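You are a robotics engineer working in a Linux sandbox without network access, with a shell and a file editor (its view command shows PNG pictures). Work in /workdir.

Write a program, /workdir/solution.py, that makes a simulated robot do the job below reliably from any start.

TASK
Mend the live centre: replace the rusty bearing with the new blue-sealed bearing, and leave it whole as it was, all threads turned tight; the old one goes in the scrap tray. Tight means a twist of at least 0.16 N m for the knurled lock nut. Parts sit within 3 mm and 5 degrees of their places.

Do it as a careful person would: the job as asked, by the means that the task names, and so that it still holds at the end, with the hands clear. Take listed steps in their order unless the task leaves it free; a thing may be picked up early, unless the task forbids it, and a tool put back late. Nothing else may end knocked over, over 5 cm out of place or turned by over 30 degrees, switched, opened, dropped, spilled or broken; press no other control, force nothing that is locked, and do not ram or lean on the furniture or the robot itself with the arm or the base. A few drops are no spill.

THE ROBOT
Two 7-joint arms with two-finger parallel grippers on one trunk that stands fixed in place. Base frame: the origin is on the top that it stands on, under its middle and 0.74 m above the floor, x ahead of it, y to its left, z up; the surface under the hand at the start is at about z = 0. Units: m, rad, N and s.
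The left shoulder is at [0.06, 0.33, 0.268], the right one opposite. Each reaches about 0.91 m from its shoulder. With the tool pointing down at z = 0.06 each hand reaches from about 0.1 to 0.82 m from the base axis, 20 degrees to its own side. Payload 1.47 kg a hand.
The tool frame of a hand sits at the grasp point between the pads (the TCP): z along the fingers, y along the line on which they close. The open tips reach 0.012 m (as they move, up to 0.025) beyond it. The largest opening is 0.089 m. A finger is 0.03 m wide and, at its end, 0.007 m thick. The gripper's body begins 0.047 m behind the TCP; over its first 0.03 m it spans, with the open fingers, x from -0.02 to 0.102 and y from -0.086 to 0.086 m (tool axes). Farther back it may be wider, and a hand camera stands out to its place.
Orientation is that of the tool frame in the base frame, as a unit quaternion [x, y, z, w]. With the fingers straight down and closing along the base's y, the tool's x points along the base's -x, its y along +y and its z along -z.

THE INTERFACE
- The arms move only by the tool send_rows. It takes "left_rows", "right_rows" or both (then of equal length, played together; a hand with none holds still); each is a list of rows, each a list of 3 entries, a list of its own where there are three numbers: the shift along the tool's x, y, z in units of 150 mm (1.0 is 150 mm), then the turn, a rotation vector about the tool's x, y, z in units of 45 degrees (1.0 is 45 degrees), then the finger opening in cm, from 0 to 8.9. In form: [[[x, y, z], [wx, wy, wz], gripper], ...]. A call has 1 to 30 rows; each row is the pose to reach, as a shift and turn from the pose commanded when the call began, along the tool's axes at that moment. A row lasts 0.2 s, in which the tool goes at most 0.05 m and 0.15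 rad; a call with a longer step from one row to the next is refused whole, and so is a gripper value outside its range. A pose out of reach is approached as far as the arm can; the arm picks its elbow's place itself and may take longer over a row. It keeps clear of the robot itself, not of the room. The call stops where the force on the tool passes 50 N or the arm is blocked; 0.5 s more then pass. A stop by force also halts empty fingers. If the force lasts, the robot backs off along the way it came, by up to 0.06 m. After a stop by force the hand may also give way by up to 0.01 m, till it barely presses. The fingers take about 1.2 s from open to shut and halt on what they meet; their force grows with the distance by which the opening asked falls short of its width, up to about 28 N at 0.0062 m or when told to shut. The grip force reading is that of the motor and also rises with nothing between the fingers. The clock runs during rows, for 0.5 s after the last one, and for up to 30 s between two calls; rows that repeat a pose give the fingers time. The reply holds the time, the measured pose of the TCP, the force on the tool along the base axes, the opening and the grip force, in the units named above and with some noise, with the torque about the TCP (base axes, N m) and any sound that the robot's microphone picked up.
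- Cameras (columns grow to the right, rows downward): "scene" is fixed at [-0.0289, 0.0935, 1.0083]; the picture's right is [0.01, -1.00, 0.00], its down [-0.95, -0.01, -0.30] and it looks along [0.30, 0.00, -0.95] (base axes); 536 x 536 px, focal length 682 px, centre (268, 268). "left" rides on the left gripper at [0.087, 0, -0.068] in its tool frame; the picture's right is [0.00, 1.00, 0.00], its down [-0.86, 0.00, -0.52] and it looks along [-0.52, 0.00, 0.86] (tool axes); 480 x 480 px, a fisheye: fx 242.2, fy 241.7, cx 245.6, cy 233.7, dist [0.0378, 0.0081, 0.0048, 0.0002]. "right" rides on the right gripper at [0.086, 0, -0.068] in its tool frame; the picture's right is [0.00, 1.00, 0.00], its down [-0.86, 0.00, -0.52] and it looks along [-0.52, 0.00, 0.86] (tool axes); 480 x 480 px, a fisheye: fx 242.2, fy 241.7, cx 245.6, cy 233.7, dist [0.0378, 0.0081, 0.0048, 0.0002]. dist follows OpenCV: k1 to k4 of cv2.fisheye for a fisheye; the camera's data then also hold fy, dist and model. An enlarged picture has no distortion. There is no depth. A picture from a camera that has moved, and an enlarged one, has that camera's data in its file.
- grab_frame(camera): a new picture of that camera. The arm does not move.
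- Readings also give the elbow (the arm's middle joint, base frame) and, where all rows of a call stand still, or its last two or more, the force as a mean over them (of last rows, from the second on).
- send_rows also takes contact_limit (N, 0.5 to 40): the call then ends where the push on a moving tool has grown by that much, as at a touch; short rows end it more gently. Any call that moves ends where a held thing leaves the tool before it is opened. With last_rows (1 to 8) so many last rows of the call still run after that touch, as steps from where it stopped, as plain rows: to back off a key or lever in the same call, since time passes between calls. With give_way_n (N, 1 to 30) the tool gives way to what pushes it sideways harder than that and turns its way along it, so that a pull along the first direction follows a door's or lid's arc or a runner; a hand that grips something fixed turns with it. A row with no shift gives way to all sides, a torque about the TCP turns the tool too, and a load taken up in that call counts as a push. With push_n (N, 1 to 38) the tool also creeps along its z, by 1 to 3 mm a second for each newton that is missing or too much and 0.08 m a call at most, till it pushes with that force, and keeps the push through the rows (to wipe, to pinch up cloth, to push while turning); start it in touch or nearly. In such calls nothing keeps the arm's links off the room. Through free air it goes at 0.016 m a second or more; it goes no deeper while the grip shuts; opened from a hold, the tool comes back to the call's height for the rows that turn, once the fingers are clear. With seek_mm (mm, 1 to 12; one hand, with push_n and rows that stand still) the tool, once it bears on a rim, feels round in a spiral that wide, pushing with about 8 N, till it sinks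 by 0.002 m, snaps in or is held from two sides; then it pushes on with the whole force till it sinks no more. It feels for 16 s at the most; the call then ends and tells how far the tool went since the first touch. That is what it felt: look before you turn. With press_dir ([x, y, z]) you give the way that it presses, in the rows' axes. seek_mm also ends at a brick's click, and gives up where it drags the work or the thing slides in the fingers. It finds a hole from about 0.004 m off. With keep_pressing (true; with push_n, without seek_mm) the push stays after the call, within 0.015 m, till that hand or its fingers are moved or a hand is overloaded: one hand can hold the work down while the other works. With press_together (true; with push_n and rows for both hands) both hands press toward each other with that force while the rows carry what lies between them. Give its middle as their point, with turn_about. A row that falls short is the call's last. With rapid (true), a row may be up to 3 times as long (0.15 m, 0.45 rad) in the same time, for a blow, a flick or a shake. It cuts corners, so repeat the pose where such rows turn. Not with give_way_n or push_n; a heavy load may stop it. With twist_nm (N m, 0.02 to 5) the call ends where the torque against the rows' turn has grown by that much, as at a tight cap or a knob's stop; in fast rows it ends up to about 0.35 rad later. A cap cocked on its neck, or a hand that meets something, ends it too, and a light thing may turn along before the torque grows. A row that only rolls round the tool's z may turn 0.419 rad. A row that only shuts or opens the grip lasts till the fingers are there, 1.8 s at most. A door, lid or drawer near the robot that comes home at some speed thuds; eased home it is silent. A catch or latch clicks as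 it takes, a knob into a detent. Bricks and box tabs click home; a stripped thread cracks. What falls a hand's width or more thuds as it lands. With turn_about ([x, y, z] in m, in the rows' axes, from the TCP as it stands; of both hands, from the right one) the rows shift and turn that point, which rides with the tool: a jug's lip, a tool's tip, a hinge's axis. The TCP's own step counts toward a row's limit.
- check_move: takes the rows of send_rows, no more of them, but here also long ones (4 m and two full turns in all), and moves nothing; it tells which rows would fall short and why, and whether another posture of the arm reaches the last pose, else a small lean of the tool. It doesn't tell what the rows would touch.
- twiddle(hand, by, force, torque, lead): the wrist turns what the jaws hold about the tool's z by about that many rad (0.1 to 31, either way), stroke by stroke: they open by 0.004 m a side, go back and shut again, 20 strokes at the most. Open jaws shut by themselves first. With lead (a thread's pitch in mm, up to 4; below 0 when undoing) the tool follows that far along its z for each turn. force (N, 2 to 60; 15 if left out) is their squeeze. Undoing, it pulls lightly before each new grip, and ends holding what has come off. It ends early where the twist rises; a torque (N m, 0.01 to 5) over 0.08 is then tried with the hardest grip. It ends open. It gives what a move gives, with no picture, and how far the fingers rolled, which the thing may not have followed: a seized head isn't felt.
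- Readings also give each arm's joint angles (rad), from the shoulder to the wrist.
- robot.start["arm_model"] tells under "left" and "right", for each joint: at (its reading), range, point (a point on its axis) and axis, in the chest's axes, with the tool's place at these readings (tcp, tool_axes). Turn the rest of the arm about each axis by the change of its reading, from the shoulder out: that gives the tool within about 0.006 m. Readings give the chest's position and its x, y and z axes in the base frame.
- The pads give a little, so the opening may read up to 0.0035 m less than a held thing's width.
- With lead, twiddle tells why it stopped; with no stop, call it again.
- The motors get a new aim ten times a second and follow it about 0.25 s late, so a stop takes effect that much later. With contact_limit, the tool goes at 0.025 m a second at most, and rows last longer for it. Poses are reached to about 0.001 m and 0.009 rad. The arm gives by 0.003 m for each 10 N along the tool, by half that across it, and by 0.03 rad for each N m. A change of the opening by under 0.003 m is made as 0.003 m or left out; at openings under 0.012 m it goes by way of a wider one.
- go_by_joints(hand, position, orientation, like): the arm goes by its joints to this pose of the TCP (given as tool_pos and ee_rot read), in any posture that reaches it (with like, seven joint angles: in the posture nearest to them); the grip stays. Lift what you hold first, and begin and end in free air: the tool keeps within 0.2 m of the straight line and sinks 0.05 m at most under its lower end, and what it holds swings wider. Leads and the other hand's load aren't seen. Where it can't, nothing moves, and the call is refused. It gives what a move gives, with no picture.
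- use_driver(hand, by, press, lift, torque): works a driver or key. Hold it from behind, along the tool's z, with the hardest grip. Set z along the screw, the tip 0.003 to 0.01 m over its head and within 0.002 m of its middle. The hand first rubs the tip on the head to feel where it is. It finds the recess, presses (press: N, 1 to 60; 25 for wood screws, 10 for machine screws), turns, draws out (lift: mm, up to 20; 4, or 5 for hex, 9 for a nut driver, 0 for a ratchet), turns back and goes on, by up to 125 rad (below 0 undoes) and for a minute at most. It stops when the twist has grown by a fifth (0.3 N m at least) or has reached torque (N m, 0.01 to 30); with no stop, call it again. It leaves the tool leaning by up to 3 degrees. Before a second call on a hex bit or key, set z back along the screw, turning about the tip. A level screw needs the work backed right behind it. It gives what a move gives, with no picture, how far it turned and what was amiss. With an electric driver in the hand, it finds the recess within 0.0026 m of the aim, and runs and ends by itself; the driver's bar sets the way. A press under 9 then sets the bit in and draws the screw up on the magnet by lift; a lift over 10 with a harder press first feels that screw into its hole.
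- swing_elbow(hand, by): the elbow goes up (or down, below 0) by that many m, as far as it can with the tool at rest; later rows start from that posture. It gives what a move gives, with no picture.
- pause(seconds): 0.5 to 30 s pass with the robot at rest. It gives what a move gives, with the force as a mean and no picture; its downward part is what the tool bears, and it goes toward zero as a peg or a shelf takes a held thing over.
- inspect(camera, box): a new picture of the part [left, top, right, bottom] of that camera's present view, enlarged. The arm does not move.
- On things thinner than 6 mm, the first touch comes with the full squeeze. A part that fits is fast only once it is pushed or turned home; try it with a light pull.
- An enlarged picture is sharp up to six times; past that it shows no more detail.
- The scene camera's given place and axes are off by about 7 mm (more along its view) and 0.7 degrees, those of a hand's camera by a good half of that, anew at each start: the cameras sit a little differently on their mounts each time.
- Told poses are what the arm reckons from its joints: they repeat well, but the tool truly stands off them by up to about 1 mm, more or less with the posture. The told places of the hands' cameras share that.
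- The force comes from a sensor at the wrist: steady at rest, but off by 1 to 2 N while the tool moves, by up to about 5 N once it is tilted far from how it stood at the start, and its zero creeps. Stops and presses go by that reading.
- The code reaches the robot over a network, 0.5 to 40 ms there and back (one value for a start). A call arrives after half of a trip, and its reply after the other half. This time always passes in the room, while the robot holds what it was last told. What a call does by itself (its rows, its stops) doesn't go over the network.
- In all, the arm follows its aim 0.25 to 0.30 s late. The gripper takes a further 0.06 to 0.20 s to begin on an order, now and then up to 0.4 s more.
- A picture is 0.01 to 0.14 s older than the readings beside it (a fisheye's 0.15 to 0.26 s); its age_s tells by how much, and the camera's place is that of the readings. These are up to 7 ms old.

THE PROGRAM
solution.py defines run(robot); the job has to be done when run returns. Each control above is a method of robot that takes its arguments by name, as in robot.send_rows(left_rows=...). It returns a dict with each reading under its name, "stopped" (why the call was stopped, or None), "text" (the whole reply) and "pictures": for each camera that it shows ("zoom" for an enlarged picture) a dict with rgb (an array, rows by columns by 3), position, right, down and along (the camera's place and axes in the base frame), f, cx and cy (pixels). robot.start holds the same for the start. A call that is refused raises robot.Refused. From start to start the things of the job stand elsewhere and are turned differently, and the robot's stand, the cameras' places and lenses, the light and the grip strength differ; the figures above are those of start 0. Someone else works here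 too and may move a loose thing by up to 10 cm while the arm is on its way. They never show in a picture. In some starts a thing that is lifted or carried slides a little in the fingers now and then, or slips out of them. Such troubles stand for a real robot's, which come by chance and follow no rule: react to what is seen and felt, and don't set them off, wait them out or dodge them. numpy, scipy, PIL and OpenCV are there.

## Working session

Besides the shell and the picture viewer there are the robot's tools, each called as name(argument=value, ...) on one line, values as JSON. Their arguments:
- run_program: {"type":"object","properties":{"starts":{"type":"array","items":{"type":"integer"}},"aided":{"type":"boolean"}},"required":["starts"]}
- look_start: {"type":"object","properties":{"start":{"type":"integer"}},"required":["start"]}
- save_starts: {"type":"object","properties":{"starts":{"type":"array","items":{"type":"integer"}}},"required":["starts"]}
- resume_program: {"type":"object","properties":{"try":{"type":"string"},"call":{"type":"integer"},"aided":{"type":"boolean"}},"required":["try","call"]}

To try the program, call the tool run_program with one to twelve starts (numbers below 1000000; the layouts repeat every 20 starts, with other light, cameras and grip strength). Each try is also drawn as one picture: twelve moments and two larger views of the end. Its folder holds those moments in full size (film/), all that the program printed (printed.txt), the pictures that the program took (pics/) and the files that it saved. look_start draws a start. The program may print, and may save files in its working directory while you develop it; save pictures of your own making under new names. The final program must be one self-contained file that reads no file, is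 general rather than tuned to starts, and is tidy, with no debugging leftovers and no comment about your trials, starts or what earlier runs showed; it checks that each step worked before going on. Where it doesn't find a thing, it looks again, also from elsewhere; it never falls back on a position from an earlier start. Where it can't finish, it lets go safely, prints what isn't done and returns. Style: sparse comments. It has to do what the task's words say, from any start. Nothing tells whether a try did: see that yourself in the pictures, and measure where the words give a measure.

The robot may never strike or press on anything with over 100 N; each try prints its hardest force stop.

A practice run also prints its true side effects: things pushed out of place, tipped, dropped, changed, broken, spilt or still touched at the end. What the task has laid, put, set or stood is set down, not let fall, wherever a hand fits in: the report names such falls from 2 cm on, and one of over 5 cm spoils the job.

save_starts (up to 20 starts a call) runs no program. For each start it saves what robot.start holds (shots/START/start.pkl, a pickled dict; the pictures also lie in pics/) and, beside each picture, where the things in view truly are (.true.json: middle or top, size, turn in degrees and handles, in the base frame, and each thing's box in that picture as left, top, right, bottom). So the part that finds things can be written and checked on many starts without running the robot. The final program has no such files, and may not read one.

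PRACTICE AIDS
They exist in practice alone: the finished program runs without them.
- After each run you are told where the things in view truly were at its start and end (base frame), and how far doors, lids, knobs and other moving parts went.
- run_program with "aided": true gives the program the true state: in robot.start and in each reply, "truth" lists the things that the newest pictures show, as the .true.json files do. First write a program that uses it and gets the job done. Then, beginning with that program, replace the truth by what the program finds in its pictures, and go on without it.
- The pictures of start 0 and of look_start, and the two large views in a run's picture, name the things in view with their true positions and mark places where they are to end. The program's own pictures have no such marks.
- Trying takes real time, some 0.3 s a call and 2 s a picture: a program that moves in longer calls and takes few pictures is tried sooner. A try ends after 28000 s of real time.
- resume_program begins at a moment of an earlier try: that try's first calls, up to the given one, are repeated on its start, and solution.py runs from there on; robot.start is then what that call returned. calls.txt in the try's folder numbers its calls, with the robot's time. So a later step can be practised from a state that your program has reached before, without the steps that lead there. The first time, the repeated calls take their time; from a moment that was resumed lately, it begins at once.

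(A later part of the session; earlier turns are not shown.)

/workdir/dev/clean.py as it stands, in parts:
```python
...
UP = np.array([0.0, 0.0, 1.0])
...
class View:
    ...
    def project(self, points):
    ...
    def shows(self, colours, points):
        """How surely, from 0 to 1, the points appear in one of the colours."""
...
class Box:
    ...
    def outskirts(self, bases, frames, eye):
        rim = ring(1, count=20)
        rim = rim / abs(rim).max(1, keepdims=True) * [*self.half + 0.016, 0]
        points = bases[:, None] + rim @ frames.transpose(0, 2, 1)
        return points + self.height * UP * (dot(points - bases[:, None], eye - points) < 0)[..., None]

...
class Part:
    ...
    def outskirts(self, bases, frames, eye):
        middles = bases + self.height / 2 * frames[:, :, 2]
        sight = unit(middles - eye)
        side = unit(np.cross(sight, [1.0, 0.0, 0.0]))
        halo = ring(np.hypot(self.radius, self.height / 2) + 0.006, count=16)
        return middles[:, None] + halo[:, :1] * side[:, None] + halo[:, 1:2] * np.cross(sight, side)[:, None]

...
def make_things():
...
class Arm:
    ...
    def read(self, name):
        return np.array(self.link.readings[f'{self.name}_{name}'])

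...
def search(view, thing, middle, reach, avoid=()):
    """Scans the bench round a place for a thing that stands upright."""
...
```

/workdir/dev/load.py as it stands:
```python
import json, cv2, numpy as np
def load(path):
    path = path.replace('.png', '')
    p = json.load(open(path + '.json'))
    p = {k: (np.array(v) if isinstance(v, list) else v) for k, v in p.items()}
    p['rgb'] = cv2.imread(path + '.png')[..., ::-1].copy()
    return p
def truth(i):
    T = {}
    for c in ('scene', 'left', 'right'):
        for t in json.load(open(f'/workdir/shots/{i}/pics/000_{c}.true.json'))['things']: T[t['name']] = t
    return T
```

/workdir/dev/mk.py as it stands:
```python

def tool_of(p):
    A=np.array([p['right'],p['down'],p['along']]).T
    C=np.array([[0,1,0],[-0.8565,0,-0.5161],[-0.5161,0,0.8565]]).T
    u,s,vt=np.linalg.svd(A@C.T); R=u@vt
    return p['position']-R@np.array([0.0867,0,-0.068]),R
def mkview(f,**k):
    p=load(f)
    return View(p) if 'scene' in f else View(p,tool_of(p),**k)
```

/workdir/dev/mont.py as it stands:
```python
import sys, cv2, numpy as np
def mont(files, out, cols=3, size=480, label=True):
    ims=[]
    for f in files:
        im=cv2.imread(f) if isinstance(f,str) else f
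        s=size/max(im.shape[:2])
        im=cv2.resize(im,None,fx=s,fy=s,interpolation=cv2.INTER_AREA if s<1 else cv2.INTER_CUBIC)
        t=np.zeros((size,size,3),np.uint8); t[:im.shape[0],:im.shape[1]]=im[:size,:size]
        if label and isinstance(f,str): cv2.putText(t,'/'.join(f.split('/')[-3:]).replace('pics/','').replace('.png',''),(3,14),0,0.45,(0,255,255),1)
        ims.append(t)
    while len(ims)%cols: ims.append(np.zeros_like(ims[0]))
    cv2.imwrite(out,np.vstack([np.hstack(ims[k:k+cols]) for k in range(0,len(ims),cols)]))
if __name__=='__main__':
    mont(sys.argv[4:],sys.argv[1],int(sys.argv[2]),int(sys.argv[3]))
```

```bash
cd /workdir; sed -e 's/right hand would fall short: row 1 (row 1: //' -e 's/the arm would meet//' -e 's/no clear posture reaches the last pose from here/NONE/' -e 's/another posture of the arm reaches the last pose/OTHER/' runs/009_start5/printed.txt | grep -v "#" | tail -n +2 | paste - - - | cut -c1-230 | tr -s ' '; head -3 runs/009_start5/printed.txt; cat dev/trunk2.py | head -30
```

```text
21 yaw 45 z [ 0.28 0.28 -0.92] cost 0.0 0.0 wrist d 0.253 	 the other arm; short by 0.082 m and 0.297 rad; NONE; it does wit 	 every row is in reach
28 yaw 68 z [ 0.08 0.18 -0.98] cost 0.0 0.0 wrist d 0.249 	 the other arm; short by 0.068 m and 0.332 rad; NONE; it does wit 	 the other arm; short by 0.012 m and 0.052 rad; NONE; it does wit
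23 yaw 45 z [ 0.37 0.37 -0.85] cost 0.0 0.0 wrist d 0.254 	 the other arm; short by 0.08 m and 0.332 rad; NONE; it does with 	 every row is in reach
46 yaw 112 z [-0.08 0.18 -0.98] cost 0.0 0.0 wrist d 0.247 	 the other arm; short by 0.048 m and 0.401 rad; NONE; it does wit 	 every row is in reach
55 yaw 135 z [-0.14 0.14 -0.98] cost 0.0 0.0 wrist d 0.237 	 joint 1 at its end (1 is at the shoulder); short by 0.079 m and 0.768 rad; NONE; it 	 joint 7 at its end (1 is at the shoulder); short by 0.028 m and 0.209 rad;
57 yaw 135 z [-0.28 0.28 -0.92] cost 0.0 0.0 wrist d 0.252 	 joint 1, 7 at its end (1 is at the shoulder); short by 0.043 m and 0.419 rad; NONE; 	 joint 1 at its end (1 is at the shoulder); short by 0.089 m and 0.698 rad;
59 yaw 135 z [-0.37 0.37 -0.85] cost 0.0 0.0 wrist d 0.261 	 joint 1, 7 at its end (1 is at the shoulder); short by 0.028 m and 0.297 rad; NONE; 	 joint 1, 7 at its end (1 is at the shoulder); short by 0.036 m and 0.297 r
98 yaw 225 z [ 0.46 0.46 -0.76] cost 0.1 0.0 wrist d 0.258 	 the other arm; short by 0.071 m and 0.698 rad; NONE; it does wit 	 every row is in reach
92 yaw 225 z [ 0.14 0.14 -0.98] cost 0.3 0.0 wrist d 0.237 	 the other arm; short by 0.104 m and 1.03 rad; NONE; it does with 	 the other arm; short by 0.029 m and 0.209 rad; NONE; it does wit
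19 yaw 45 z [ 0.14 0.14 -0.98] cost 0.3 0.0 wrist d 0.237 	 the other arm; short by 0.081 m and 0.279 rad; NONE; it does wit 	 the other arm; short by 0.042 m and 0.105 rad; NONE; it does wit
4 yaw 0 z [-0.39 0. -0.92] cost 0.2 0.1 wrist d 0.215 	 the other arm; short by 0.038 m and 0.07 rad; NONE; it does with 	 every row is in reach
94 yaw 225 z [ 0.28 0.28 -0.92] cost 0.4 0.0 wrist d 0.253 	 the other arm; short by 0.088 m and 0.855 rad; NONE; it does wit 	 every row is in reach
96 yaw 225 z [ 0.37 0.37 -0.85] cost 0.6 0.0 wrist d 0.254 	 the other arm; short by 0.081 m and 0.82 rad; NONE; it does with 	 every row is in reach
25 yaw 45 z [ 0.46 0.46 -0.76] cost 0.0 0.9 wrist d 0.258 	 the other arm; short by 0.01 m and 0.035 rad; NONE; it does with 	 every row is in reach
61 yaw 135 z [-0.46 0.46 -0.76] cost 0.0 1.1 wrist d 0.275 	 joint 7 at its end (1 is at the shoulder); short by 0.029 m and 0.297 rad; OTHER) 	 joint 7 at its end (1 is at the shoulder); short by 0.039 m and 0.314 rad; O
134 yaw 315 z [-0.46 0.46 -0.76] cost 1.0 0.2 wrist d 0.275 	 the other arm; short by 0.05 m and 0.227 rad; NONE; it does with 	 every row is in reach
143 yaw 338 z [-0.6 0.25 -0.76] cost 0.4 1.0 wrist d 0.267 	 the other arm; short by 0.044 m and 0.157 rad; NONE; it does wit 	 every row is in reach
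2 yaw 0 z [-0.2 0. -0.98] cost 1.6 0.0 wrist d 0.208 	 the other arm; short by 0.049 m and 0.035 rad; NONE; it does wit 	 the other arm; short by 0.019 m and 0.017 rad; NONE; it does wit
17 yaw 22 z [-0.6 -0.25 -0.76] cost 1.3 0.5 wrist d 0.209 	 the other arm; short by 0.025 m and 0.087 rad; NONE; it does wit 	 the robot's body; short by 0.022 m and 0.052 rad; NONE; it does 
125 yaw 292 z [-0.25 0.6 -0.76] cost 2.0 0.0 wrist d 0.265 	 the other arm; short by 0.049 m and 0.297 rad; NONE; it does wit 	 every row is in reach
85 yaw 202 z [ 0.36 0.15 -0.92] cost 2.6 0.0 wrist d 0.226 	 the other arm; short by 0.051 m and 0.576 rad; NONE; it does wit 	 every row is in reach
12 yaw 22 z [ 0.36 0.15 -0.92] cost 2.6 0.0 wrist d 0.226 	 the other arm; short by 0.084 m and 0.192 rad; NONE; it does wit 	 every row is in reach
88 yaw 202 z [-0.6 -0.25 -0.76] cost 1.3 1.4 wrist d 0.209 	 the other arm; short by 0.076 m and 0.89 rad; NONE; it does with 	 the robot's body; short by 0.026 m and 0.227 rad; NONE; it does 
6 yaw 0 z [-0.52 0. -0.85] cost 0.1 2.6 wrist d 0.227 	 the other arm; short by 0.04 m and 0.087 rad; NONE; it does with 	 every row is in reach
52 yaw 112 z [-0.25 0.6 -0.76] cost 0.0 2.9 wrist d 0.265 	 every row is in reach 	 every row is in reach
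141 yaw 338 z [-0.48 0.2 -0.85] cost 3.0 0.1 wrist d 0.250 	 the other arm; short by 0.06 m and 0.175 rad; NONE; it does with 	 every row is in reach
15 yaw 22 z [-0.48 -0.2 -0.85] cost 3.2 0.0 wrist d 0.195 	 the other arm; short by 0.034 m and 0.105 rad; NONE; it does wit 	 the robot's body; short by 0.022 m and 0.052 rad; NONE; it does 
64 yaw 158 z [-0.18 0.08 -0.98] cost 0.0 3.6 wrist d 0.223 	 joint 1, 7 at its end (1 is at the shoulder); short by 0.084 m and 0.96 rad; NONE; 	 joint 7 at its end (1 is at the shoulder); short by 0.072 m and 0.646 rad;
86 yaw 202 z [-0.48 -0.2 -0.85] cost 3.2 0.7 wrist d 0.195 	 the other arm; short by 0.075 m and 0.873 rad; NONE; it does wit 	 the robot's body; short by 0.023 m and 0.192 rad; NONE; it does 
66 yaw 158 z [-0.36 0.15 -0.92] cost 0.0 4.0 wrist d 0.237 	 joint 1, 7 at its end (1 is at the shoulder); short by 0.066 m and 0.768 rad; NONE; 	 joint 1 at its end (1 is at the shoulder); short by 0.093 m and 0.855 rad;
68 yaw 158 z [-0.48 0.2 -0.85] cost 0.0 4.2 wrist d 0.250 	 joint 1, 7 at its end (1 is at the shoulder); short by 0.06 m and 0.716 rad; NONE; 	 joint 1, 7 at its end (1 is at the shoulder); short by 0.081 m and 0.733 r
137 yaw 338 z [-0.18 0.08 -0.98] cost 4.2 0.0 wrist d 0.223 	 the other arm; short by 0.071 m and 0.14 rad; NONE; it does with 	 every row is in reach
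101 yaw 248 z [ 0.08 0.18 -0.98] cost 4.3 0.0 wrist d 0.249 	 the other arm; short by 0.117 m and 0.96 rad; NONE; it does with 	 the other arm; short by 0.007 m and 0.052 rad; NONE; it does wit
70 yaw 158 z [-0.6 0.25 -0.76] cost 0.0 4.8 wrist d 0.267 	 joint 1, 7 at its end (1 is at the shoulder); short by 0.059 m and 0.716 rad; OTHER) 	 joint 7 at its end (1 is at the shoulder); short by 0.084 m and 0.785 rad
13 yaw 22 z [-0.36 -0.15 -0.92] cost 5.3 0.1 wrist d 0.188 	 the other arm; short by 0.05 m and 0.122 rad; NONE; it does with 	 the robot's body; short by 0.022 m and 0.035 rad; NONE; it does 
27 yaw 68 z [ 0. 0. -1.] cost 3.8 1.9 wrist d 0.205 	 the other arm; short by 0.08 m and 0.401 rad; NONE; it does with 	 the other arm; short by 0.061 m and 0.227 rad; NONE; it does wit
139 yaw 338 z [-0.36 0.15 -0.92] cost 5.8 0.0 wrist d 0.237 	 the other arm; short by 0.069 m and 0.157 rad; NONE; it does wit 	 every row is in reach
54 yaw 135 z [ 0. 0. -1.] cost 4.2 1.9 wrist d 0.205 	 the other arm; short by 0.068 m and 0.663 rad; NONE) 	 the other arm; short by 0.06 m and 0.471 rad; NONE; it does with
10 yaw 22 z [ 0.18 0.08 -0.98] cost 6.1 0.0 wrist d 0.220 	 the other arm; short by 0.078 m and 0.14 rad; NONE; it does with 	 the other arm; short by 0.067 m and 0.105 rad; NONE; it does wit
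83 yaw 202 z [ 0.18 0.08 -0.98] cost 6.1 0.0 wrist d 0.220 	 the other arm; short by 0.061 m and 0.698 rad; NONE) 	 the other arm; short by 0.049 m and 0.454 rad; NONE; it does wit
idle [-0.241 -0.365 -0.007  1.667 -0.002  1.84   0.143]
      #156 268.3 go_b p=[0.2504, 0.0494, 0.2504] yaw=180 tilt=0.3 F=[0.4, 0.0, 0.2] Tz=0.000 w=0.0560  
21 yaw 45 z [ 0.28  0.28 -0.92] cost 0.0 0.0 wrist d 0.253 
import pickle, cv2, numpy as np, sys
sys.path.insert(0,'dev')
from lib0 import project
from mont import mont
ims=[]
for i,h,half in ((11,'right',90),(14,'right',200),(10,'left',170),(17,'left',70),(17,'right',110),(15,'left',200)):
    s=pickle.load(open(f'shots/{i}/start.pkl','rb')); p=s['pictures']['scene']
    t=np.array(s[h+'_tool_pos']); c=project(p,t+[0,0,0.07]); k=600/(2*half)
    M=np.array([[k,0,300-k*c[0]],[0,k,300-k*c[1]]])
    im=cv2.warpAffine(p['rgb'][...,::-1],M,(600,600),flags=cv2.INTER_CUBIC)
    def line(a,b,c):
        u=project(p,np.linspace(a,b,30)+t)@M[:,:2].T+M[:,2]
        cv2.polylines(im,[u.astype(np.int32)],False,c,1)
    line([0,0,0],[0,0,0.2],(0,0,255))
    for z in (0,0.05,0.1,0.15): line([-0.1,0,z],[0.05,0,z],(0,255,255)); line([0,-0.05,z],[0,0.05,z],(255,255,0))
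    ims.append(im)
mont(ims,'pics/a.png',3,600)
```

```bash
cd /workdir; cat > dev/t10.py <<'EOF'
import sys,pickle,time,glob; sys.path.insert(0,'dev')
from load import *; from mont import mont
exec(open('dev/clean.py').read()); exec(open('dev/mk.py').read())
np.set_printoptions(precision=2, suppress=True, linewidth=200)
things=make_things(); nut=things[4]
v=mkview('runs/008_start8/pics/450_right',mount=np.array([-0.0037,0.0057,0.002,-0.0024,-0.0031,-0.0008]))
b=np.array([0.078,0.0845,0]); print(search(v,nut,b,0.05), v.bench)
u=v.project(b+UP*0.006).astype(int)
P=b+nut.probes[0][1]; c=v.project(P).astype(int)
for k,n in enumerate('rbv'): print(n,v.tint[k][c[:,1],c[:,0]])
print(v.shows('black',P)); print(v.shows(nut.ground,nut.outskirts(b[None],np.eye(3)[None],v.eye)))
im=v.picture['rgb'][...,::-1]
mont([im.copy(),im[u[1]-50:u[1]+50,u[0]-50:u[0]+50].copy(),'runs/008_start8/pics/453_zoom.png'],'pics/m1.png',3,480)
EOF
python3 dev/t10.py
```

```text
(np.float64(0.42829859256744385), array([0.08, 0.09, 0.  ]), array([[ 0.76, -0.65,  0.  ],
       [ 0.65,  0.76,  0.  ],
       [ 0.  ,  0.  ,  1.  ]])) [-0.14 -0.22  4.71]
r [0.22 0.22 0.2  0.21 0.2  0.2  0.2  0.21 0.21 0.22 0.22 0.23 0.22 0.2  0.21 0.22 0.2  0.12 0.05 0.02 0.15 0.2  0.22 0.22]
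b [0.19 0.19 0.17 0.18 0.18 0.18 0.18 0.18 0.18 0.19 0.18 0.19 0.19 0.18 0.19 0.18 0.18 0.11 0.03 0.03 0.12 0.18 0.19 0.19]
v [-0.24 -0.24 -0.21 -0.2  -0.23 -0.22 -0.22 -0.24 -0.24 -0.28 -0.27 -0.26 -0.46 -0.41 -0.21 -0.2  -0.22 -0.71 -1.1  -1.26 -0.87 -0.33 -0.28 -0.25]
[0.   0.   0.   0.   0.   0.   0.   0.   0.   0.   0.   0.   0.   0.33 0.   0.   0.   0.83 1.   1.   1.   0.   0.   0.  ]
[[1. 1. 1. 1. 1. 1. 1. 1. 1. 1. 1. 1. 1. 1. 1. 1.]]
```

View /workdir/pics/m1.png

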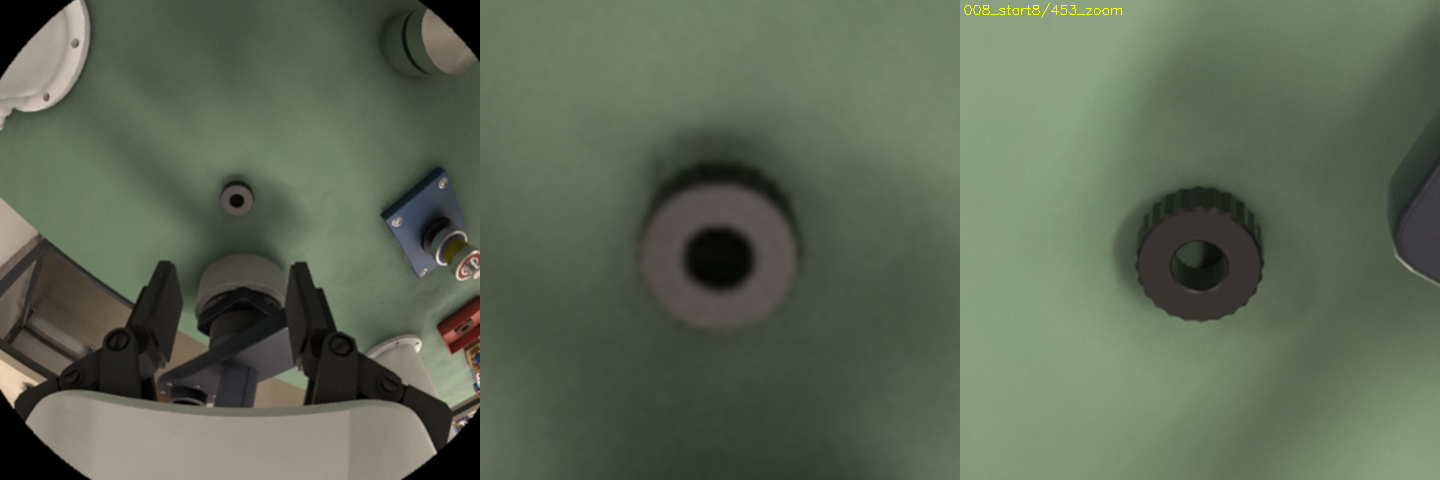

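```bash
cd /workdir; ls; ls dev runs; wc -l dev/p*.py; cat dev/build.sh; cat dev/p1.py dev/p2.py
```

```text
dev
pics
runs
shots
solution.py
start0
dev:
build.sh
clean.py
col.py
dbg.py
kin0.py
kin1.py
lay.py
lib0.py
load.py
mk.py
mont.py
p1.py
p2.py
p3.py
p4.py
scratch_005.py
t1.py
t10.py
t2.py
t3.py
t4.py
t5.py
t6.py
t7.py
t8.py
t9.py
trunk.py
trunk2.py
wall.py
x1.py

runs:
002_start3
003_start3
004_start3
005_start12
005_start7
006_start7
007_start0
007_start7
008_start0
008_start14
008_start5
008_start8
009_start5
  159 dev/p1.py
  109 dev/p2.py
  287 dev/p3.py
  424 dev/p4.py
  979 total
#!/bin/bash
cd /workdir
cat dev/p1.py dev/p2.py dev/p3.py dev/p4.py > dev/clean.py
if [ "$1" = clean ]; then cp dev/clean.py solution.py; else cat dev/clean.py dev/dbg.py $@ > solution.py; fi
python3 -c "import solution" && wc -l solution.py
"""Mend the live centre: strip the spindle, swap the rusty bearing for the blue one and build it up again."""
import time
from dataclasses import dataclass

import cv2
import numpy as np
from scipy.ndimage import distance_transform_edt, map_coordinates
from scipy.optimize import least_squares
from scipy.spatial.transform import Rotation

UP = np.array([0.0, 0.0, 1.0])
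DOWN = np.diag([-1.0, 1.0, -1.0])


def unit(v):
    return v / (np.linalg.norm(v, axis=-1, keepdims=True) + 1e-12)


def dot(a, b):
    return (a * b).sum(-1)


def turn(vector):
    return Rotation.from_rotvec(np.reshape(vector, (-1, 3))).as_matrix().reshape(*np.shape(vector), 3)


def rz(angle):
    return turn(np.multiply.outer(angle, UP))


def ry(angle):
    return turn(np.multiply.outer(angle, [0.0, 1.0, 0.0]))


def ring(radius, z=0.0, count=12, span=np.pi):
    angles = (np.arange(count) + 0.5) / count * 2 * span - span
    return np.stack([radius * np.cos(angles), radius * np.sin(angles), np.full(count, z)], 1)


def lattice(*axes):
    return np.stack(np.meshgrid(*axes, indexing='ij'), -1)


# ---------------------------------------------------------------- seeing

# A colour is a measure of red, blue, lightness and local contrast, taken against the green bench, and the span over
# which it sets in.
COLOURS = {
    'bench': (lambda r, b, v, c: -np.hypot(r, b) + np.minimum(v + 1.5, 0), -0.15, -0.09),
    'open': (lambda r, b, v, c: cv2.erode(-np.hypot(r, b) + np.minimum(v + 1.5, 0), np.ones((5, 5))), -0.16, -0.12),
    'blue': (lambda r, b, v, c: b - r, 0.1, 0.28),
    'not-blue': (lambda r, b, v, c: r - b, -0.4, -0.2),
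    'red': (lambda r, b, v, c: r + np.minimum(b, 0), 0.35, 0.55),
    'not-red': (lambda r, b, v, c: -r, -0.65, -0.45),
    'brass': (lambda r, b, v, c: -b, 0.2, 0.45),
    'rust': (lambda r, b, v, c: np.minimum(r - b, 0.95 - r + b), 0.15, 0.3),
    'grey': (lambda r, b, v, c: r + b, 0.08, 0.22),
    'steel': (lambda r, b, v, c: -np.hypot(r - 0.22, b - 0.14) + np.minimum(v + 0.6, 0), -0.2, -0.13),
    'dark': (lambda r, b, v, c: -v, 0.5, 0.85),
    'black': (lambda r, b, v, c: -v - 4 * np.maximum(np.maximum(abs(r - b), r) - 0.28, 0), 0.5, 0.8),
    'line': (lambda r, b, v, c: -c, 0.04, 0.16),
}


class View:
    """A picture, with its camera's place corrected by a shift and a turn in the axes of the tool that carries it."""

    def __init__(self, picture, tool=(np.full(3, 9.0), np.eye(3)), mount=np.zeros(6), bench=None):
        logs = np.log(cv2.GaussianBlur(picture['rgb'].astype(np.float32), (0, 0), 0.7) + 8)
        tint = np.dstack([logs[..., 0] - logs[..., 1], logs[..., 2] - logs[..., 1], logs[..., 1]])
        if bench is None:
            green = (tint[..., 0] < -0.08) & (tint[..., 0] + tint[..., 1] < -0.2) & (tint[..., 1] < -0.03)
            green &= tint[..., 2] > 3.5
            bench = np.median(tint[green], 0) if green.sum() > 300 else np.array([-0.17, -0.17, 4.9])
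        self.picture, self.tool, self.bench = picture, tool, bench
        self.tint = [*np.moveaxis(tint - bench, -1, 0), tint[..., 2] - cv2.GaussianBlur(tint[..., 2], (0, 0), 4)]
        self.layers = {}
        self.remount(mount)

    def remount(self, mount):
        told = np.array([self.picture[k] for k in ('right', 'down', 'along')]).T
        self.eye = np.array(self.picture['position']) + self.tool[1] @ mount[:3]
        self.axes = turn(self.tool[1] @ mount[3:]) @ told

    def project(self, points):
        x, y, z = np.moveaxis((points - self.eye) @ self.axes, -1, 0)
        lens = self.picture
        if lens.get('model') == 'fisheye':
            off = np.hypot(x, y) + 1e-12
            angle = np.minimum(np.arctan2(off, z), 1.6)
            scale = angle * np.polyval([*lens['dist'][::-1], 1], angle ** 2) / off
        else:
            scale = 1 / np.maximum(z, 1e-4)
        return np.stack([lens['cx'] + lens['f'] * scale * x, lens['cy'] + lens.get('fy', lens['f']) * scale * y], -1)

    def behind_hand(self, points):
        eye, local = (self.eye - self.tool[0]) @ self.tool[1], (points - self.tool[0]) @ self.tool[1]
        crossing = eye + (local - eye) * (eye[0] - 0.015) / (eye[0] - local[..., :1] + 1e-9)
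        return (local[..., 0] < 0.015) & (abs(crossing[..., 1]) < 0.08) & (abs(crossing[..., 2] + 0.04) < 0.066)

    def measure(self, colour, points):
        if colour not in self.layers:
            self.layers[colour] = COLOURS[colour][0](*self.tint)
        column, row = np.moveaxis(self.project(points) - 0.5, -1, 0)
        return map_coordinates(self.layers[colour], [row, column], order=1, cval=np.nan)

    def shows(self, colours, points):
        """How surely, from 0 to 1, the points appear in one of the colours."""
        sure = 0.0
        for colour in colours.split():
            _, low, high = COLOURS[colour]
            sure = np.fmax(sure, (self.measure(colour, points) - low) / (high - low))
        return np.minimum(sure, 1)


def scan(view, thing, bases, frames):
    """Of the given poses, the one at which the thing's probe points show their colours best: score, base, frame."""
    colour, points = thing.probes[0]
    rough = view.shows(colour, bases[:, None] + points[::4] @ frames.transpose(0, 2, 1)).mean(1)
    keep = (rough > 0.3) & ~view.behind_hand(bases + thing.height * frames[:, :, 2])
    score = np.ones(len(bases))
    for colour, points in thing.probes:
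        bases, frames, score = bases[keep], frames[keep], score[keep]
        score = score * view.shows(colour, bases[:, None] + points @ frames.transpose(0, 2, 1)).mean(1)
        keep = score > 0.15
    if not keep.any():
        return 0.0, None, None
    score = score * view.shows(thing.ground, thing.outskirts(bases, frames, view.eye)).mean(1)
    best = np.argmax(score)
    close = (score > score[best] - 0.03) & (np.linalg.norm(bases - bases[best], axis=1) < 0.02)
    return score[best], bases[close].mean(0), frames[best]


def fit(model, start, spread, reaches):
    """Moves a model's edges onto those in its views. Returns its parameters and the share of edges that match."""
    x, share = np.array(start, float), 0.0
    for reach in reaches:
        steps = np.linspace(-reach, reach, 41)
        marks = []
        for view, points, outward, along, colour, seen in model(x):
            across = unit(np.cross(unit(points - view.eye), along))
            across *= np.sign(dot(across, outward))[:, None]
            values = view.measure(colour, points[:, None] + steps[:, None] * across[:, None])
            falls = np.nan_to_num(values[:, :-4] - values[:, 4:])
            pick = np.argmax(falls * np.exp(-0.5 * (steps[2:-2] / reach) ** 2), 1)
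            strength = falls[np.arange(len(pick)), pick] / (COLOURS[colour][2] - COLOURS[colour][1])
            rays = unit(points + steps[2:-2][pick, None] * across - view.eye) @ view.axes
            marks.append((rays, seen * np.clip(4 * strength - 0.2, 0, 1), seen & np.isfinite(values[:, 20])))

        def misses(x):
            return np.concatenate([dot(points - view.eye, unit(np.cross(rays @ view.axes.T, along)))
                                   for (view, points, _, along, _, _), (rays, _, _) in zip(model(x), marks)])

        weights = np.concatenate([mark[1] for mark in marks])
        scale = reach / 6
        x = least_squares(lambda x: np.concatenate([misses(x) * weights / scale, (x - start) / spread]), x,
                          loss='cauchy', x_scale=spread, max_nfev=12).x
        share = (weights * (abs(misses(x)) < reach / 2)).sum() / max(sum(mark[2].sum() for mark in marks), 1)
    return x, share


# ---------------------------------------------------------------- the things of the job

SPINDLE_TOP = 0.0885
PITCH = 0.00175


@dataclass(eq=False)
class Box:
    name: str
    half: np.ndarray
    height: float
    colour: str
    probes: list
    ground: str = 'bench'
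    base: np.ndarray = None
    frame: np.ndarray = None

    def outskirts(self, bases, frames, eye):
        rim = ring(1, count=20)
        rim = rim / abs(rim).max(1, keepdims=True) * [*self.half + 0.016, 0]
        points = bases[:, None] + rim @ frames.transpose(0, 2, 1)
        return points + self.height * UP * (dot(points - bases[:, None], eye - points) < 0)[..., None]

    def edges(self, view, base, frame):
        side = np.repeat(frame @ rz(np.arange(4) * np.pi / 2), 16, 0)
        half = np.repeat([self.half, self.half[::-1]] * 2, 16, 0)
        outward, along = side[:, :, 0], side[:, :, 1]
        points = base + half[:, :1] * outward + half[:, 1:] * np.tile(np.linspace(-0.88, 0.88, 16), 4)[:, None] * along
        points += self.height * UP * (dot(view.eye - points, outward) < 0)[:, None]
        return [(view, points, outward, along, self.colour, np.ones(len(points), bool))]

    def solid(self):
        return self.base + self.height / 2 * UP, self.frame, np.array([*self.half, self.height / 2]), 0.0


@dataclass(eq=False)
class Part:
    """A round part. Its circles are (radius, height, colour, colour inside or outside, near or far arc or all)."""
    name: str
    radius: float
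    height: float
    seat: float
    hold: float
    circles: list
    probes: list
    ground: str = 'bench blue red'
    base: np.ndarray = None
    frame: np.ndarray = None

    def middle(self):
        return self.base + self.height / 2 * self.frame[:, 2]

    def outskirts(self, bases, frames, eye):
        middles = bases + self.height / 2 * frames[:, :, 2]
        sight = unit(middles - eye)
        side = unit(np.cross(sight, [1.0, 0.0, 0.0]))
        halo = ring(np.hypot(self.radius, self.height / 2) + 0.006, count=16)
        return middles[:, None] + halo[:, :1] * side[:, None] + halo[:, 1:2] * np.cross(sight, side)[:, None]

    def edges(self, view, base, frame):
        radial = ring(1, count=48) @ frame.T
        found = []
        for radius, height, colour, side, arc in self.circles:
            points = base + radius * radial + height * frame[:, 2]
            seen = arc * dot(radial, unit(view.eye - points)) > (0.08 if arc else -1)
            found.append((view, points, side * radial, np.cross(frame[:, 2], radial), colour, seen))
        return found

    def solid(self):
        return self.middle(), self.frame, np.array([0, 0, self.height / 2]), self.radius


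def bearing(name, radius, height, seat, colour, inner, outer):
    circles = [(outer, height - 0.0003, colour, 1, 0), (inner, height - 0.0003, colour, -1, 0)]
    probes = [(colour, ring((inner + outer) / 2, height)), ('not-' + colour, ring(inner - 0.003, height, 6)),
              ('not-' + colour, ring(radius, height))]
    return Part(name, radius, height, seat, 0.0275, circles, probes)


def sleeve(name, radius, height, seat, hold, colour, bore, more=()):
    circles = [(radius, height - 0.0005, colour, 1, -1), (radius, 0.0005, colour, 1, 1),
               (bore, height - 0.0005, colour, -1, 1), (bore, 0.0005, colour, -1, -1), *more]
    wall = max((radius + bore) / 2, radius - 0.003)
    return Part(name, radius, height, seat, hold, circles,
                [(colour, np.vstack([ring(wall, height - 0.001), ring(wall, 0.002)]))])


def make_things():
    slab = lattice([-0.053, -0.035, -0.012, 0.012, 0.035, 0.053], [-0.035, -0.018, 0.0, 0.018, 0.035], [0.014])
    slab = slab.reshape(-1, 3)
    slab = slab[(np.hypot(slab[:, 0], slab[:, 1]) > 0.033) & (abs(slab[:, 0] * slab[:, 1]) < 0.0015)]
    plate = Box('plate', np.array([0.06, 0.0415]), 0.014, 'blue', [('blue', slab)])
    tub = lattice([-0.058, -0.03, 0, 0.03, 0.058], [-0.043, -0.022, 0, 0.022, 0.043], [0.027]).reshape(-1, 3)
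    tray = Box('scrap tray', np.array([0.065, 0.05]), 0.028, 'red', [('red', tub)])
    cone = Part('cone head', 0.026, 0.089, 0.032, 0.05,
                [(0.026, 0.054, 'grey', 1, 1), (0.026, 0.036, 'dark', -1, 1), (0.026, 0.031, 'dark', 1, 1),
                 (0.006, 0.089, 'grey', 1, -1)],
                [('steel', ring(0.004, 0.089, 8)), ('line', ring(0.026, 0.0335, 10, 0.9)),
                 ('steel bench', np.vstack([ring(0.012, 0.078, 6), ring(0.021, 0.062, 6)]))])
    nut = sleeve('lock nut', 0.0148, 0.013, 0.077, 0.0275, 'black', 0.006,
                 [(0.0146, 0.013, 'grey', 1, 1), (0.0065, 0.013, 'grey', -1, -1)])
    red = bearing('red bearing', 0.0175, 0.011, 0.066, 'red', 0.01, 0.0153)
    spacer = sleeve('spacer', 0.015, 0.018, 0.048, 0.029, 'brass', 0.0103)
    rusty = sleeve('rusty bearing', 0.021, 0.012, 0.036, 0.0275, 'rust', 0.01)
    blue = bearing('blue bearing', 0.021, 0.012, 0.036, 'blue', 0.0125, 0.0183)
    spindle = Part('spindle', 0.016, SPINDLE_TOP, 0.0, 0.0, [], [])
    return plate, tray, spindle, cone, nut, red, spacer, rusty, blue
```

```bash
cd /workdir; cat dev/p3.py
```

```text
# ---------------------------------------------------------------- the arms

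UPPER, FORE, WRIST = np.array([[0.0525, 0, 0.293], [-0.0775, 0, 0.3425], [-0.076, 0, 0.2468]])
TIP = 0.025
WIDEST = 0.089


class Trouble(Exception):
    """The job cannot go on."""


class Mishap(Exception):
    """A step went wrong and may be tried again."""


class Link:
    """Passes calls on to the robot, keeps its newest readings and ends a job that runs on and on."""

    def __init__(self, robot):
        self.robot, self.readings, self.calls_left = robot, dict(robot.start), 1500

    def __call__(self, control, **arguments):
        self.calls_left -= 1
        if self.calls_left == 0:
            raise Trouble('too many attempts')
        reply = getattr(self.robot, control)(**arguments)
        self.readings.update(reply)
        return reply


class Arm:
    def __init__(self, link, name):
        self.link, self.name = link, name
        self.sign = -1 if name == 'left' else 1
        model = link.readings['arm_model'][name]
        self.shoulder = np.add(link.readings['chest position'], model['point'][0])
        self.limits = np.array(model['range']).T
        self.pos, self.rot = self.pose()
        self.opening = min(float(self.read('grip_width')), WIDEST)
        self.mount = np.zeros(6)
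        self.held = self.grip = None

    def read(self, name):
        return np.array(self.link.readings[f'{self.name}_{name}'])

    def pose(self):
        return self.read('tool_pos'), Rotation.from_quat(self.read('ee_rot')).as_matrix()

    def posture(self, pos, rot):
        """The joint angles that reach the poses with the elbow upright, or NaN."""
        upper, fore = np.linalg.norm(UPPER), np.linalg.norm(FORE)
        crank, kink = np.arctan2(UPPER[0], UPPER[2]), np.arctan2(FORE[0], FORE[2])
        along = rot[..., 2]
        ahead = unit(np.cross(np.cross(UP, pos - self.shoulder), along))
        for _ in range(8):
            wrist = pos - WRIST[2] * along - WRIST[0] * ahead - self.shoulder
            cosine = (dot(wrist, wrist) - upper ** 2 - fore ** 2) / (2 * upper * fore)
            bend = np.arccos(np.clip(cosine, -1, 1))
            heading = np.arctan2(wrist[..., 1], wrist[..., 0])
            lean = np.arccos(unit(wrist)[..., 2]) - crank - np.arctan2(fore * np.sin(bend), upper + fore * cosine)
            forearm = rz(heading) @ ry(lean + bend + crank - kink)
            side = unit(np.cross(forearm[..., 2], along))
            before, ahead = ahead, np.cross(side, along)
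        x, y, z = np.moveaxis((along[..., None, :] @ forearm)[..., 0, :], -1, 0)
        roll = np.arctan2(-dot(side, rot[..., 0]), -dot(ahead, rot[..., 0]))
        joints = np.stack([self.sign * heading, lean, 0 * lean, bend + crank - kink, self.sign * np.arctan2(y, x),
                           np.arccos(np.clip(z, -1, 1)), self.sign * roll], -1)
        return np.where(((cosine < 0.97) & (dot(before, ahead) > 0.999))[..., None], joints, np.nan)

    def effort(self, joints):
        slack = np.minimum(joints - self.limits[0], self.limits[1] - joints)
        cost = (np.maximum(1.5 - 10 * slack, 0) ** 2).sum(-1) + 200 * (slack.min(-1) < 0.02)
        return np.nan_to_num(cost, nan=np.inf)

    def chain(self, joints):
        """The places of elbow, wrist and tool, and the tool's axes."""
        q = np.moveaxis(np.nan_to_num(joints), -1, 0)
        upper = rz(self.sign * q[0]) @ ry(q[1]) @ rz(self.sign * q[2])
        fore = upper @ ry(q[3])
        last = fore @ rz(self.sign * q[4]) @ ry(q[5])
        elbow = self.shoulder + upper @ UPPER
        wrist = elbow + fore @ FORE
        return elbow, wrist, wrist + last @ WRIST, last @ rz(self.sign * q[6] + np.pi)

    def spheres(self, joints, opening):
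        """Middles and radii of balls that cover the hand's load, the fingertips, the rest of the hand and the arm."""
        elbow, wrist, pos, rot = self.chain(joints)
        half = opening / 2
        load = (*self.grip[0], self.held.radius) if self.held else (0, 0, 0, 0)
        hand = [load, *[(x, s * (half + 0.004), 0.017, 0.007) for x in (-0.009, 0.009) for s in (-1, 1)],
                *[(0, s * y, z, r) for s in (-1, 1) for y, z, r in
                  ((half + 0.008, -0.008, 0.016), (half + 0.02, -0.045, 0.022), (0.035, -0.08, 0.034))],
                (0.055, 0, -0.09, 0.022), (0.1, 0, -0.083, 0.028), (-0.04, 0, -0.092, 0.024),
                (0, 0, -0.14, 0.042), (0, 0, -0.2, 0.045), (0, 0, -0.26, 0.045)]
        hand = np.array(hand)
        middles = pos[..., None, :] + hand[:, :3] @ np.swapaxes(rot, -1, -2)
        links = np.stack([wrist + share * (elbow - wrist) for share in (0, 0.33, 0.67, 1)], -2)
        return np.concatenate([middles, links], -2), np.concatenate([hand[:, 3], [0.06, 0.06, 0.07, 0.08]])

    def solids(self):
        elbow, wrist, pos, _ = self.chain(self.read('joint angles'))
        return [rod(self.shoulder, elbow, 0.09), rod(elbow, wrist, 0.09), rod(wrist, 1.1 * pos - 0.1 * wrist, 0.13)]

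    def rows(self, poses):
        return [[(self.rot.T @ (pos - self.pos) / 0.15).tolist(),
                 (Rotation.from_matrix(self.rot.T @ rot).as_rotvec() / (np.pi / 4)).tolist(), float(100 * opening)]
                for pos, rot, opening in poses]

    def is_at(self, pos, rot):
        at, axes = self.pose()
        return np.linalg.norm(at - pos) < 0.005 and Rotation.from_matrix(rot.T @ axes).magnitude() < 0.04

    def grips(self, part):
        return abs(self.read('grip_width') - 2 * part.radius + 0.001) < 0.004

    def check_hold(self):
        if self.held and not self.opening and not self.grips(self.held):
            part, self.held = self.held, None
            part.base = self.pos * [1, 1, 0]
            raise Mishap(f'the {part.name} has slipped out')

    def follow(self, poses, **options):
        """Plays poses (place, axes, opening) and keeps track of the commanded one. Returns whether all were reached."""
        reply = self.link('send_rows', **{f'{self.name}_rows': self.rows(poses)}, **options)
        pos, rot, self.opening = poses[-1]
        arrived = not reply['stopped'] and self.is_at(pos, rot)
        at, axes = self.pose()
        if arrived and 'push_n' not in options:
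            self.pos, self.rot = pos, rot
        elif 'measured' in (reply['stopped'] or '') or np.linalg.norm((at - pos)[:2]) > 0.0015:
            self.pos, self.rot = at, axes
        else:
            self.pos = pos + UP * (at - pos)
            self.rot = rz(Rotation.from_matrix(axes @ rot.T).as_rotvec()[2]) @ rot
        self.check_hold()
        return arrived

    def line(self, pos, rot=None, step=0.03, **options):
        rot = self.rot if rot is None else rot
        way = Rotation.from_matrix(rot @ self.rot.T).as_rotvec()
        count = int(max(np.linalg.norm(pos - self.pos) / step, np.linalg.norm(way) / 0.14)) + 1
        poses = [(self.pos + share * (pos - self.pos), turn(share * way) @ self.rot, self.opening)
                 for share in np.arange(1, count + 1) / count]
        return all(self.follow(poses[k:k + 30], **options) for k in range(0, count, 30))

    def still(self, count=2, opening=None, **options):
        return self.follow([(self.pos, self.rot, self.opening if opening is None else opening)] * count, **options)

    def can_play(self, poses):
        reply = self.link('check_move', **{f'{self.name}_rows': self.rows(poses)})
        return 'every row is in reach' in reply['text']

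    def swing(self, pos, rot):
        try:
            reply = self.link('go_by_joints', hand=self.name, position=pos.tolist(),
                              orientation=Rotation.from_matrix(rot).as_quat().tolist(),
                              like=self.posture(pos, rot).tolist())
        except self.link.robot.Refused:
            return False
        arrived = not reply['stopped'] and self.is_at(pos, rot)
        self.pos, self.rot = (pos, rot) if arrived else self.pose()
        self.check_hold()
        return arrived

    def look(self):
        time.sleep(0.25)
        return View(self.link('grab_frame', camera=self.name)['pictures'][self.name], self.pose(), self.mount)

    def zoom(self, view, middle, radius):
        """An enlarged picture of a ball that lies in the present view."""
        half = np.clip(view.picture['f'] * radius / np.linalg.norm(middle - view.eye), 30, 170)
        size = view.picture['rgb'].shape[0]
        column, row = np.clip(view.project(middle), half, size - half - 1)
        box = [int(edge) for edge in (column - half, row - half, column + half, row + half)]
        picture = self.link('inspect', camera=self.name, box=box)['pictures']['zoom']
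        return View(picture, view.tool, self.mount, view.bench)


# ---------------------------------------------------------------- the room

def distance(points, solid):
    """Distance to a box or cylinder given as (middle, axes, half sizes, radius about its z)."""
    middle, frame, half, radius = solid
    out = abs((points - middle) @ frame) - half
    across = np.hypot(np.maximum(out[..., 0], 0), np.maximum(out[..., 1], 0)) - radius
    outside = np.hypot(np.maximum(across, 0), np.maximum(out[..., 2], 0))
    return outside + np.minimum(np.maximum(across, out[..., 2]), 0)


def rod(start, end, radius):
    start, end = np.array(start, float), np.array(end, float)
    frame = Rotation.align_vectors([unit(end - start)], [UP])[0].as_matrix()
    return (start + end) / 2, frame, np.array([0, 0, np.linalg.norm(end - start) / 2]), radius


class Room:
    """The space over the bench. A cell is free if the bench was seen through it, or if nothing could hold it up."""
    CELL, TALLEST = 0.01, 0.28

    def __init__(self, middle, arms):
        across = np.arange(-0.6, 0.6, self.CELL)
        self.cells = lattice(middle[0] + across, middle[1] + across, np.arange(0.005, self.TALLEST + 0.02, self.CELL))
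        self.free = self.cells[..., 2] > self.TALLEST
        for foot in (np.zeros(3), *[arm.shoulder for arm in arms]):
            self.free |= np.linalg.norm((self.cells - foot)[..., :2], axis=-1) < 0.16
        self.field = None
        self.floor = lattice(middle[0] + 2 * across, middle[1] + 2 * across, [0.0])[:, :, 0]
        self.bench = np.zeros(self.floor.shape[:2], np.uint8)
        self.walls = []
        self.solids = [rod([0, 0, 0], [0, 0, 0.04], 0.05), rod([0, 0, 0.04], [-0.2, 0, 0.8], 0.022),
                       (np.array([-0.022, 0, 0.09]), np.eye(3), np.array([0.098, 0.025, 0.015]), 0.0)]
        for arm in arms:
            self.solids += [rod(arm.shoulder * [1, 1, 0], arm.shoulder, 0.05),
                            rod(arm.shoulder - 0.07 * UP, arm.shoulder + 0.05 * UP, 0.07)]

    def add_view(self, view):
        self.bench |= view.shows('bench', self.floor) > 0.5
        if view.picture.get('model') == 'fisheye':
            hidden = self.cells[~self.free]
            self.free[~self.free] = (view.shows('open', hidden) > 0.5) & ~view.behind_hand(hidden)
            self.field = None

    def account_for(self, solid):
        self.free |= distance(self.cells[:, :, :1], solid) < 0.02
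        self.field = None

    def raise_walls(self, plate, arms):
        """Where the bench is last seen on either side, a wall may stand."""
        seen = self.floor[cv2.morphologyEx(self.bench, cv2.MORPH_OPEN, np.ones((3, 3), np.uint8)) > 0]
        self.walls = [(way, max((seen @ way).max(initial=-9) + 0.03, *[arm.shoulder @ way + 0.18 for arm in arms]))
                      for way in (plate.frame[:, 0], -plate.frame[:, 0])]

    def gap(self, points):
        if self.field is None:
            free = self.free | (distance_transform_edt(np.logical_or.accumulate(self.free, axis=2)) > 6)
            self.field = self.CELL * (distance_transform_edt(free) - distance_transform_edt(~free) - 0.5)
        index = (points - self.cells[0, 0, 0]) / self.CELL
        gap = map_coordinates(self.field, np.moveaxis(index, -1, 0), order=1, mode='nearest')
        gap = gap + np.maximum(points[..., 2] - self.cells[0, 0, -1, 2], 0)
        return np.min([gap - 0.012, *[distance(points, solid) for solid in self.solids],
                       *[offset - points @ way - 0.08 for way, offset in self.walls]], 0)


class Pilot:
    """Moves an arm clear of the room, of the other arm and of the things on the bench."""

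    def __init__(self, arm, other, room, things):
        self.arm, self.other, self.room, self.things = arm, other, room, things

    def strain(self, joints, opening, spare=()):
        """A cost that is 0 with room to spare and 1 where a centimetre of margin is missing."""
        middles, radii = self.arm.spheres(joints, opening)
        solids = [thing.solid() for thing in self.things
                  if thing.base is not None and thing is not self.arm.held and thing not in spare]
        gap = np.min([self.room.gap(middles), *[distance(middles, solid) for solid in solids + self.other.solids()]], 0)
        gap[..., 5:] = np.minimum(gap[..., 5:], middles[..., 5:, 2])
        return self.arm.effort(joints) + (np.maximum(1.2 + 100 * (radii - gap), 0) ** 2).sum(-1)

    def cost(self, places, rots, opening, spare=()):
        return self.strain(self.arm.posture(places, rots), opening, spare)

    def travel(self, pos, rot):
        arm, routes = self.arm, []
        for height in (0, 0.17, 0.2, 0.25, 0.33, 0.42):
            stops = [(np.append(at[:2], height), axes) for at, axes in ((arm.pos, arm.rot), (pos, rot))
                     if at[2] < height - 0.01] + [(pos, rot)]
            joints = [arm.read('joint angles'), *[arm.posture(*stop) for stop in stops]]
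            path = np.concatenate([np.linspace(*leg, 30)[1:] for leg in zip(joints, joints[1:])])
            strain = self.strain(path, arm.opening)
            routes.append((strain.max() + strain.mean() + height, stops))
        routes.sort(key=lambda route: route[0])
        return any(all(arm.swing(*stop) for stop in stops)
                   for cost, stops in routes[:3] if cost < min(routes[0][0] + 3, 1e6))

    def hover(self, places, rots, lift, opening, extra=0.0, spare=()):
        """Goes to a pose over the best of the given ones, from which it can come straight down. Returns its index."""
        arm = self.arm
        joints = arm.posture(places + lift * UP, rots)
        cost = self.cost(places, rots, opening, spare) + self.strain(joints, opening, spare) + extra
        cost = cost + 0.05 * np.nan_to_num(abs(joints - arm.read('joint angles')).max(-1))
        for best in np.argsort(cost)[:4]:
            if (np.isfinite(cost[best]) and self.travel(places[best] + lift * UP, rots[best])
                    and arm.can_play([(places[best], rots[best], arm.opening)])):
                return best
        raise Mishap('the hand cannot get there')
```

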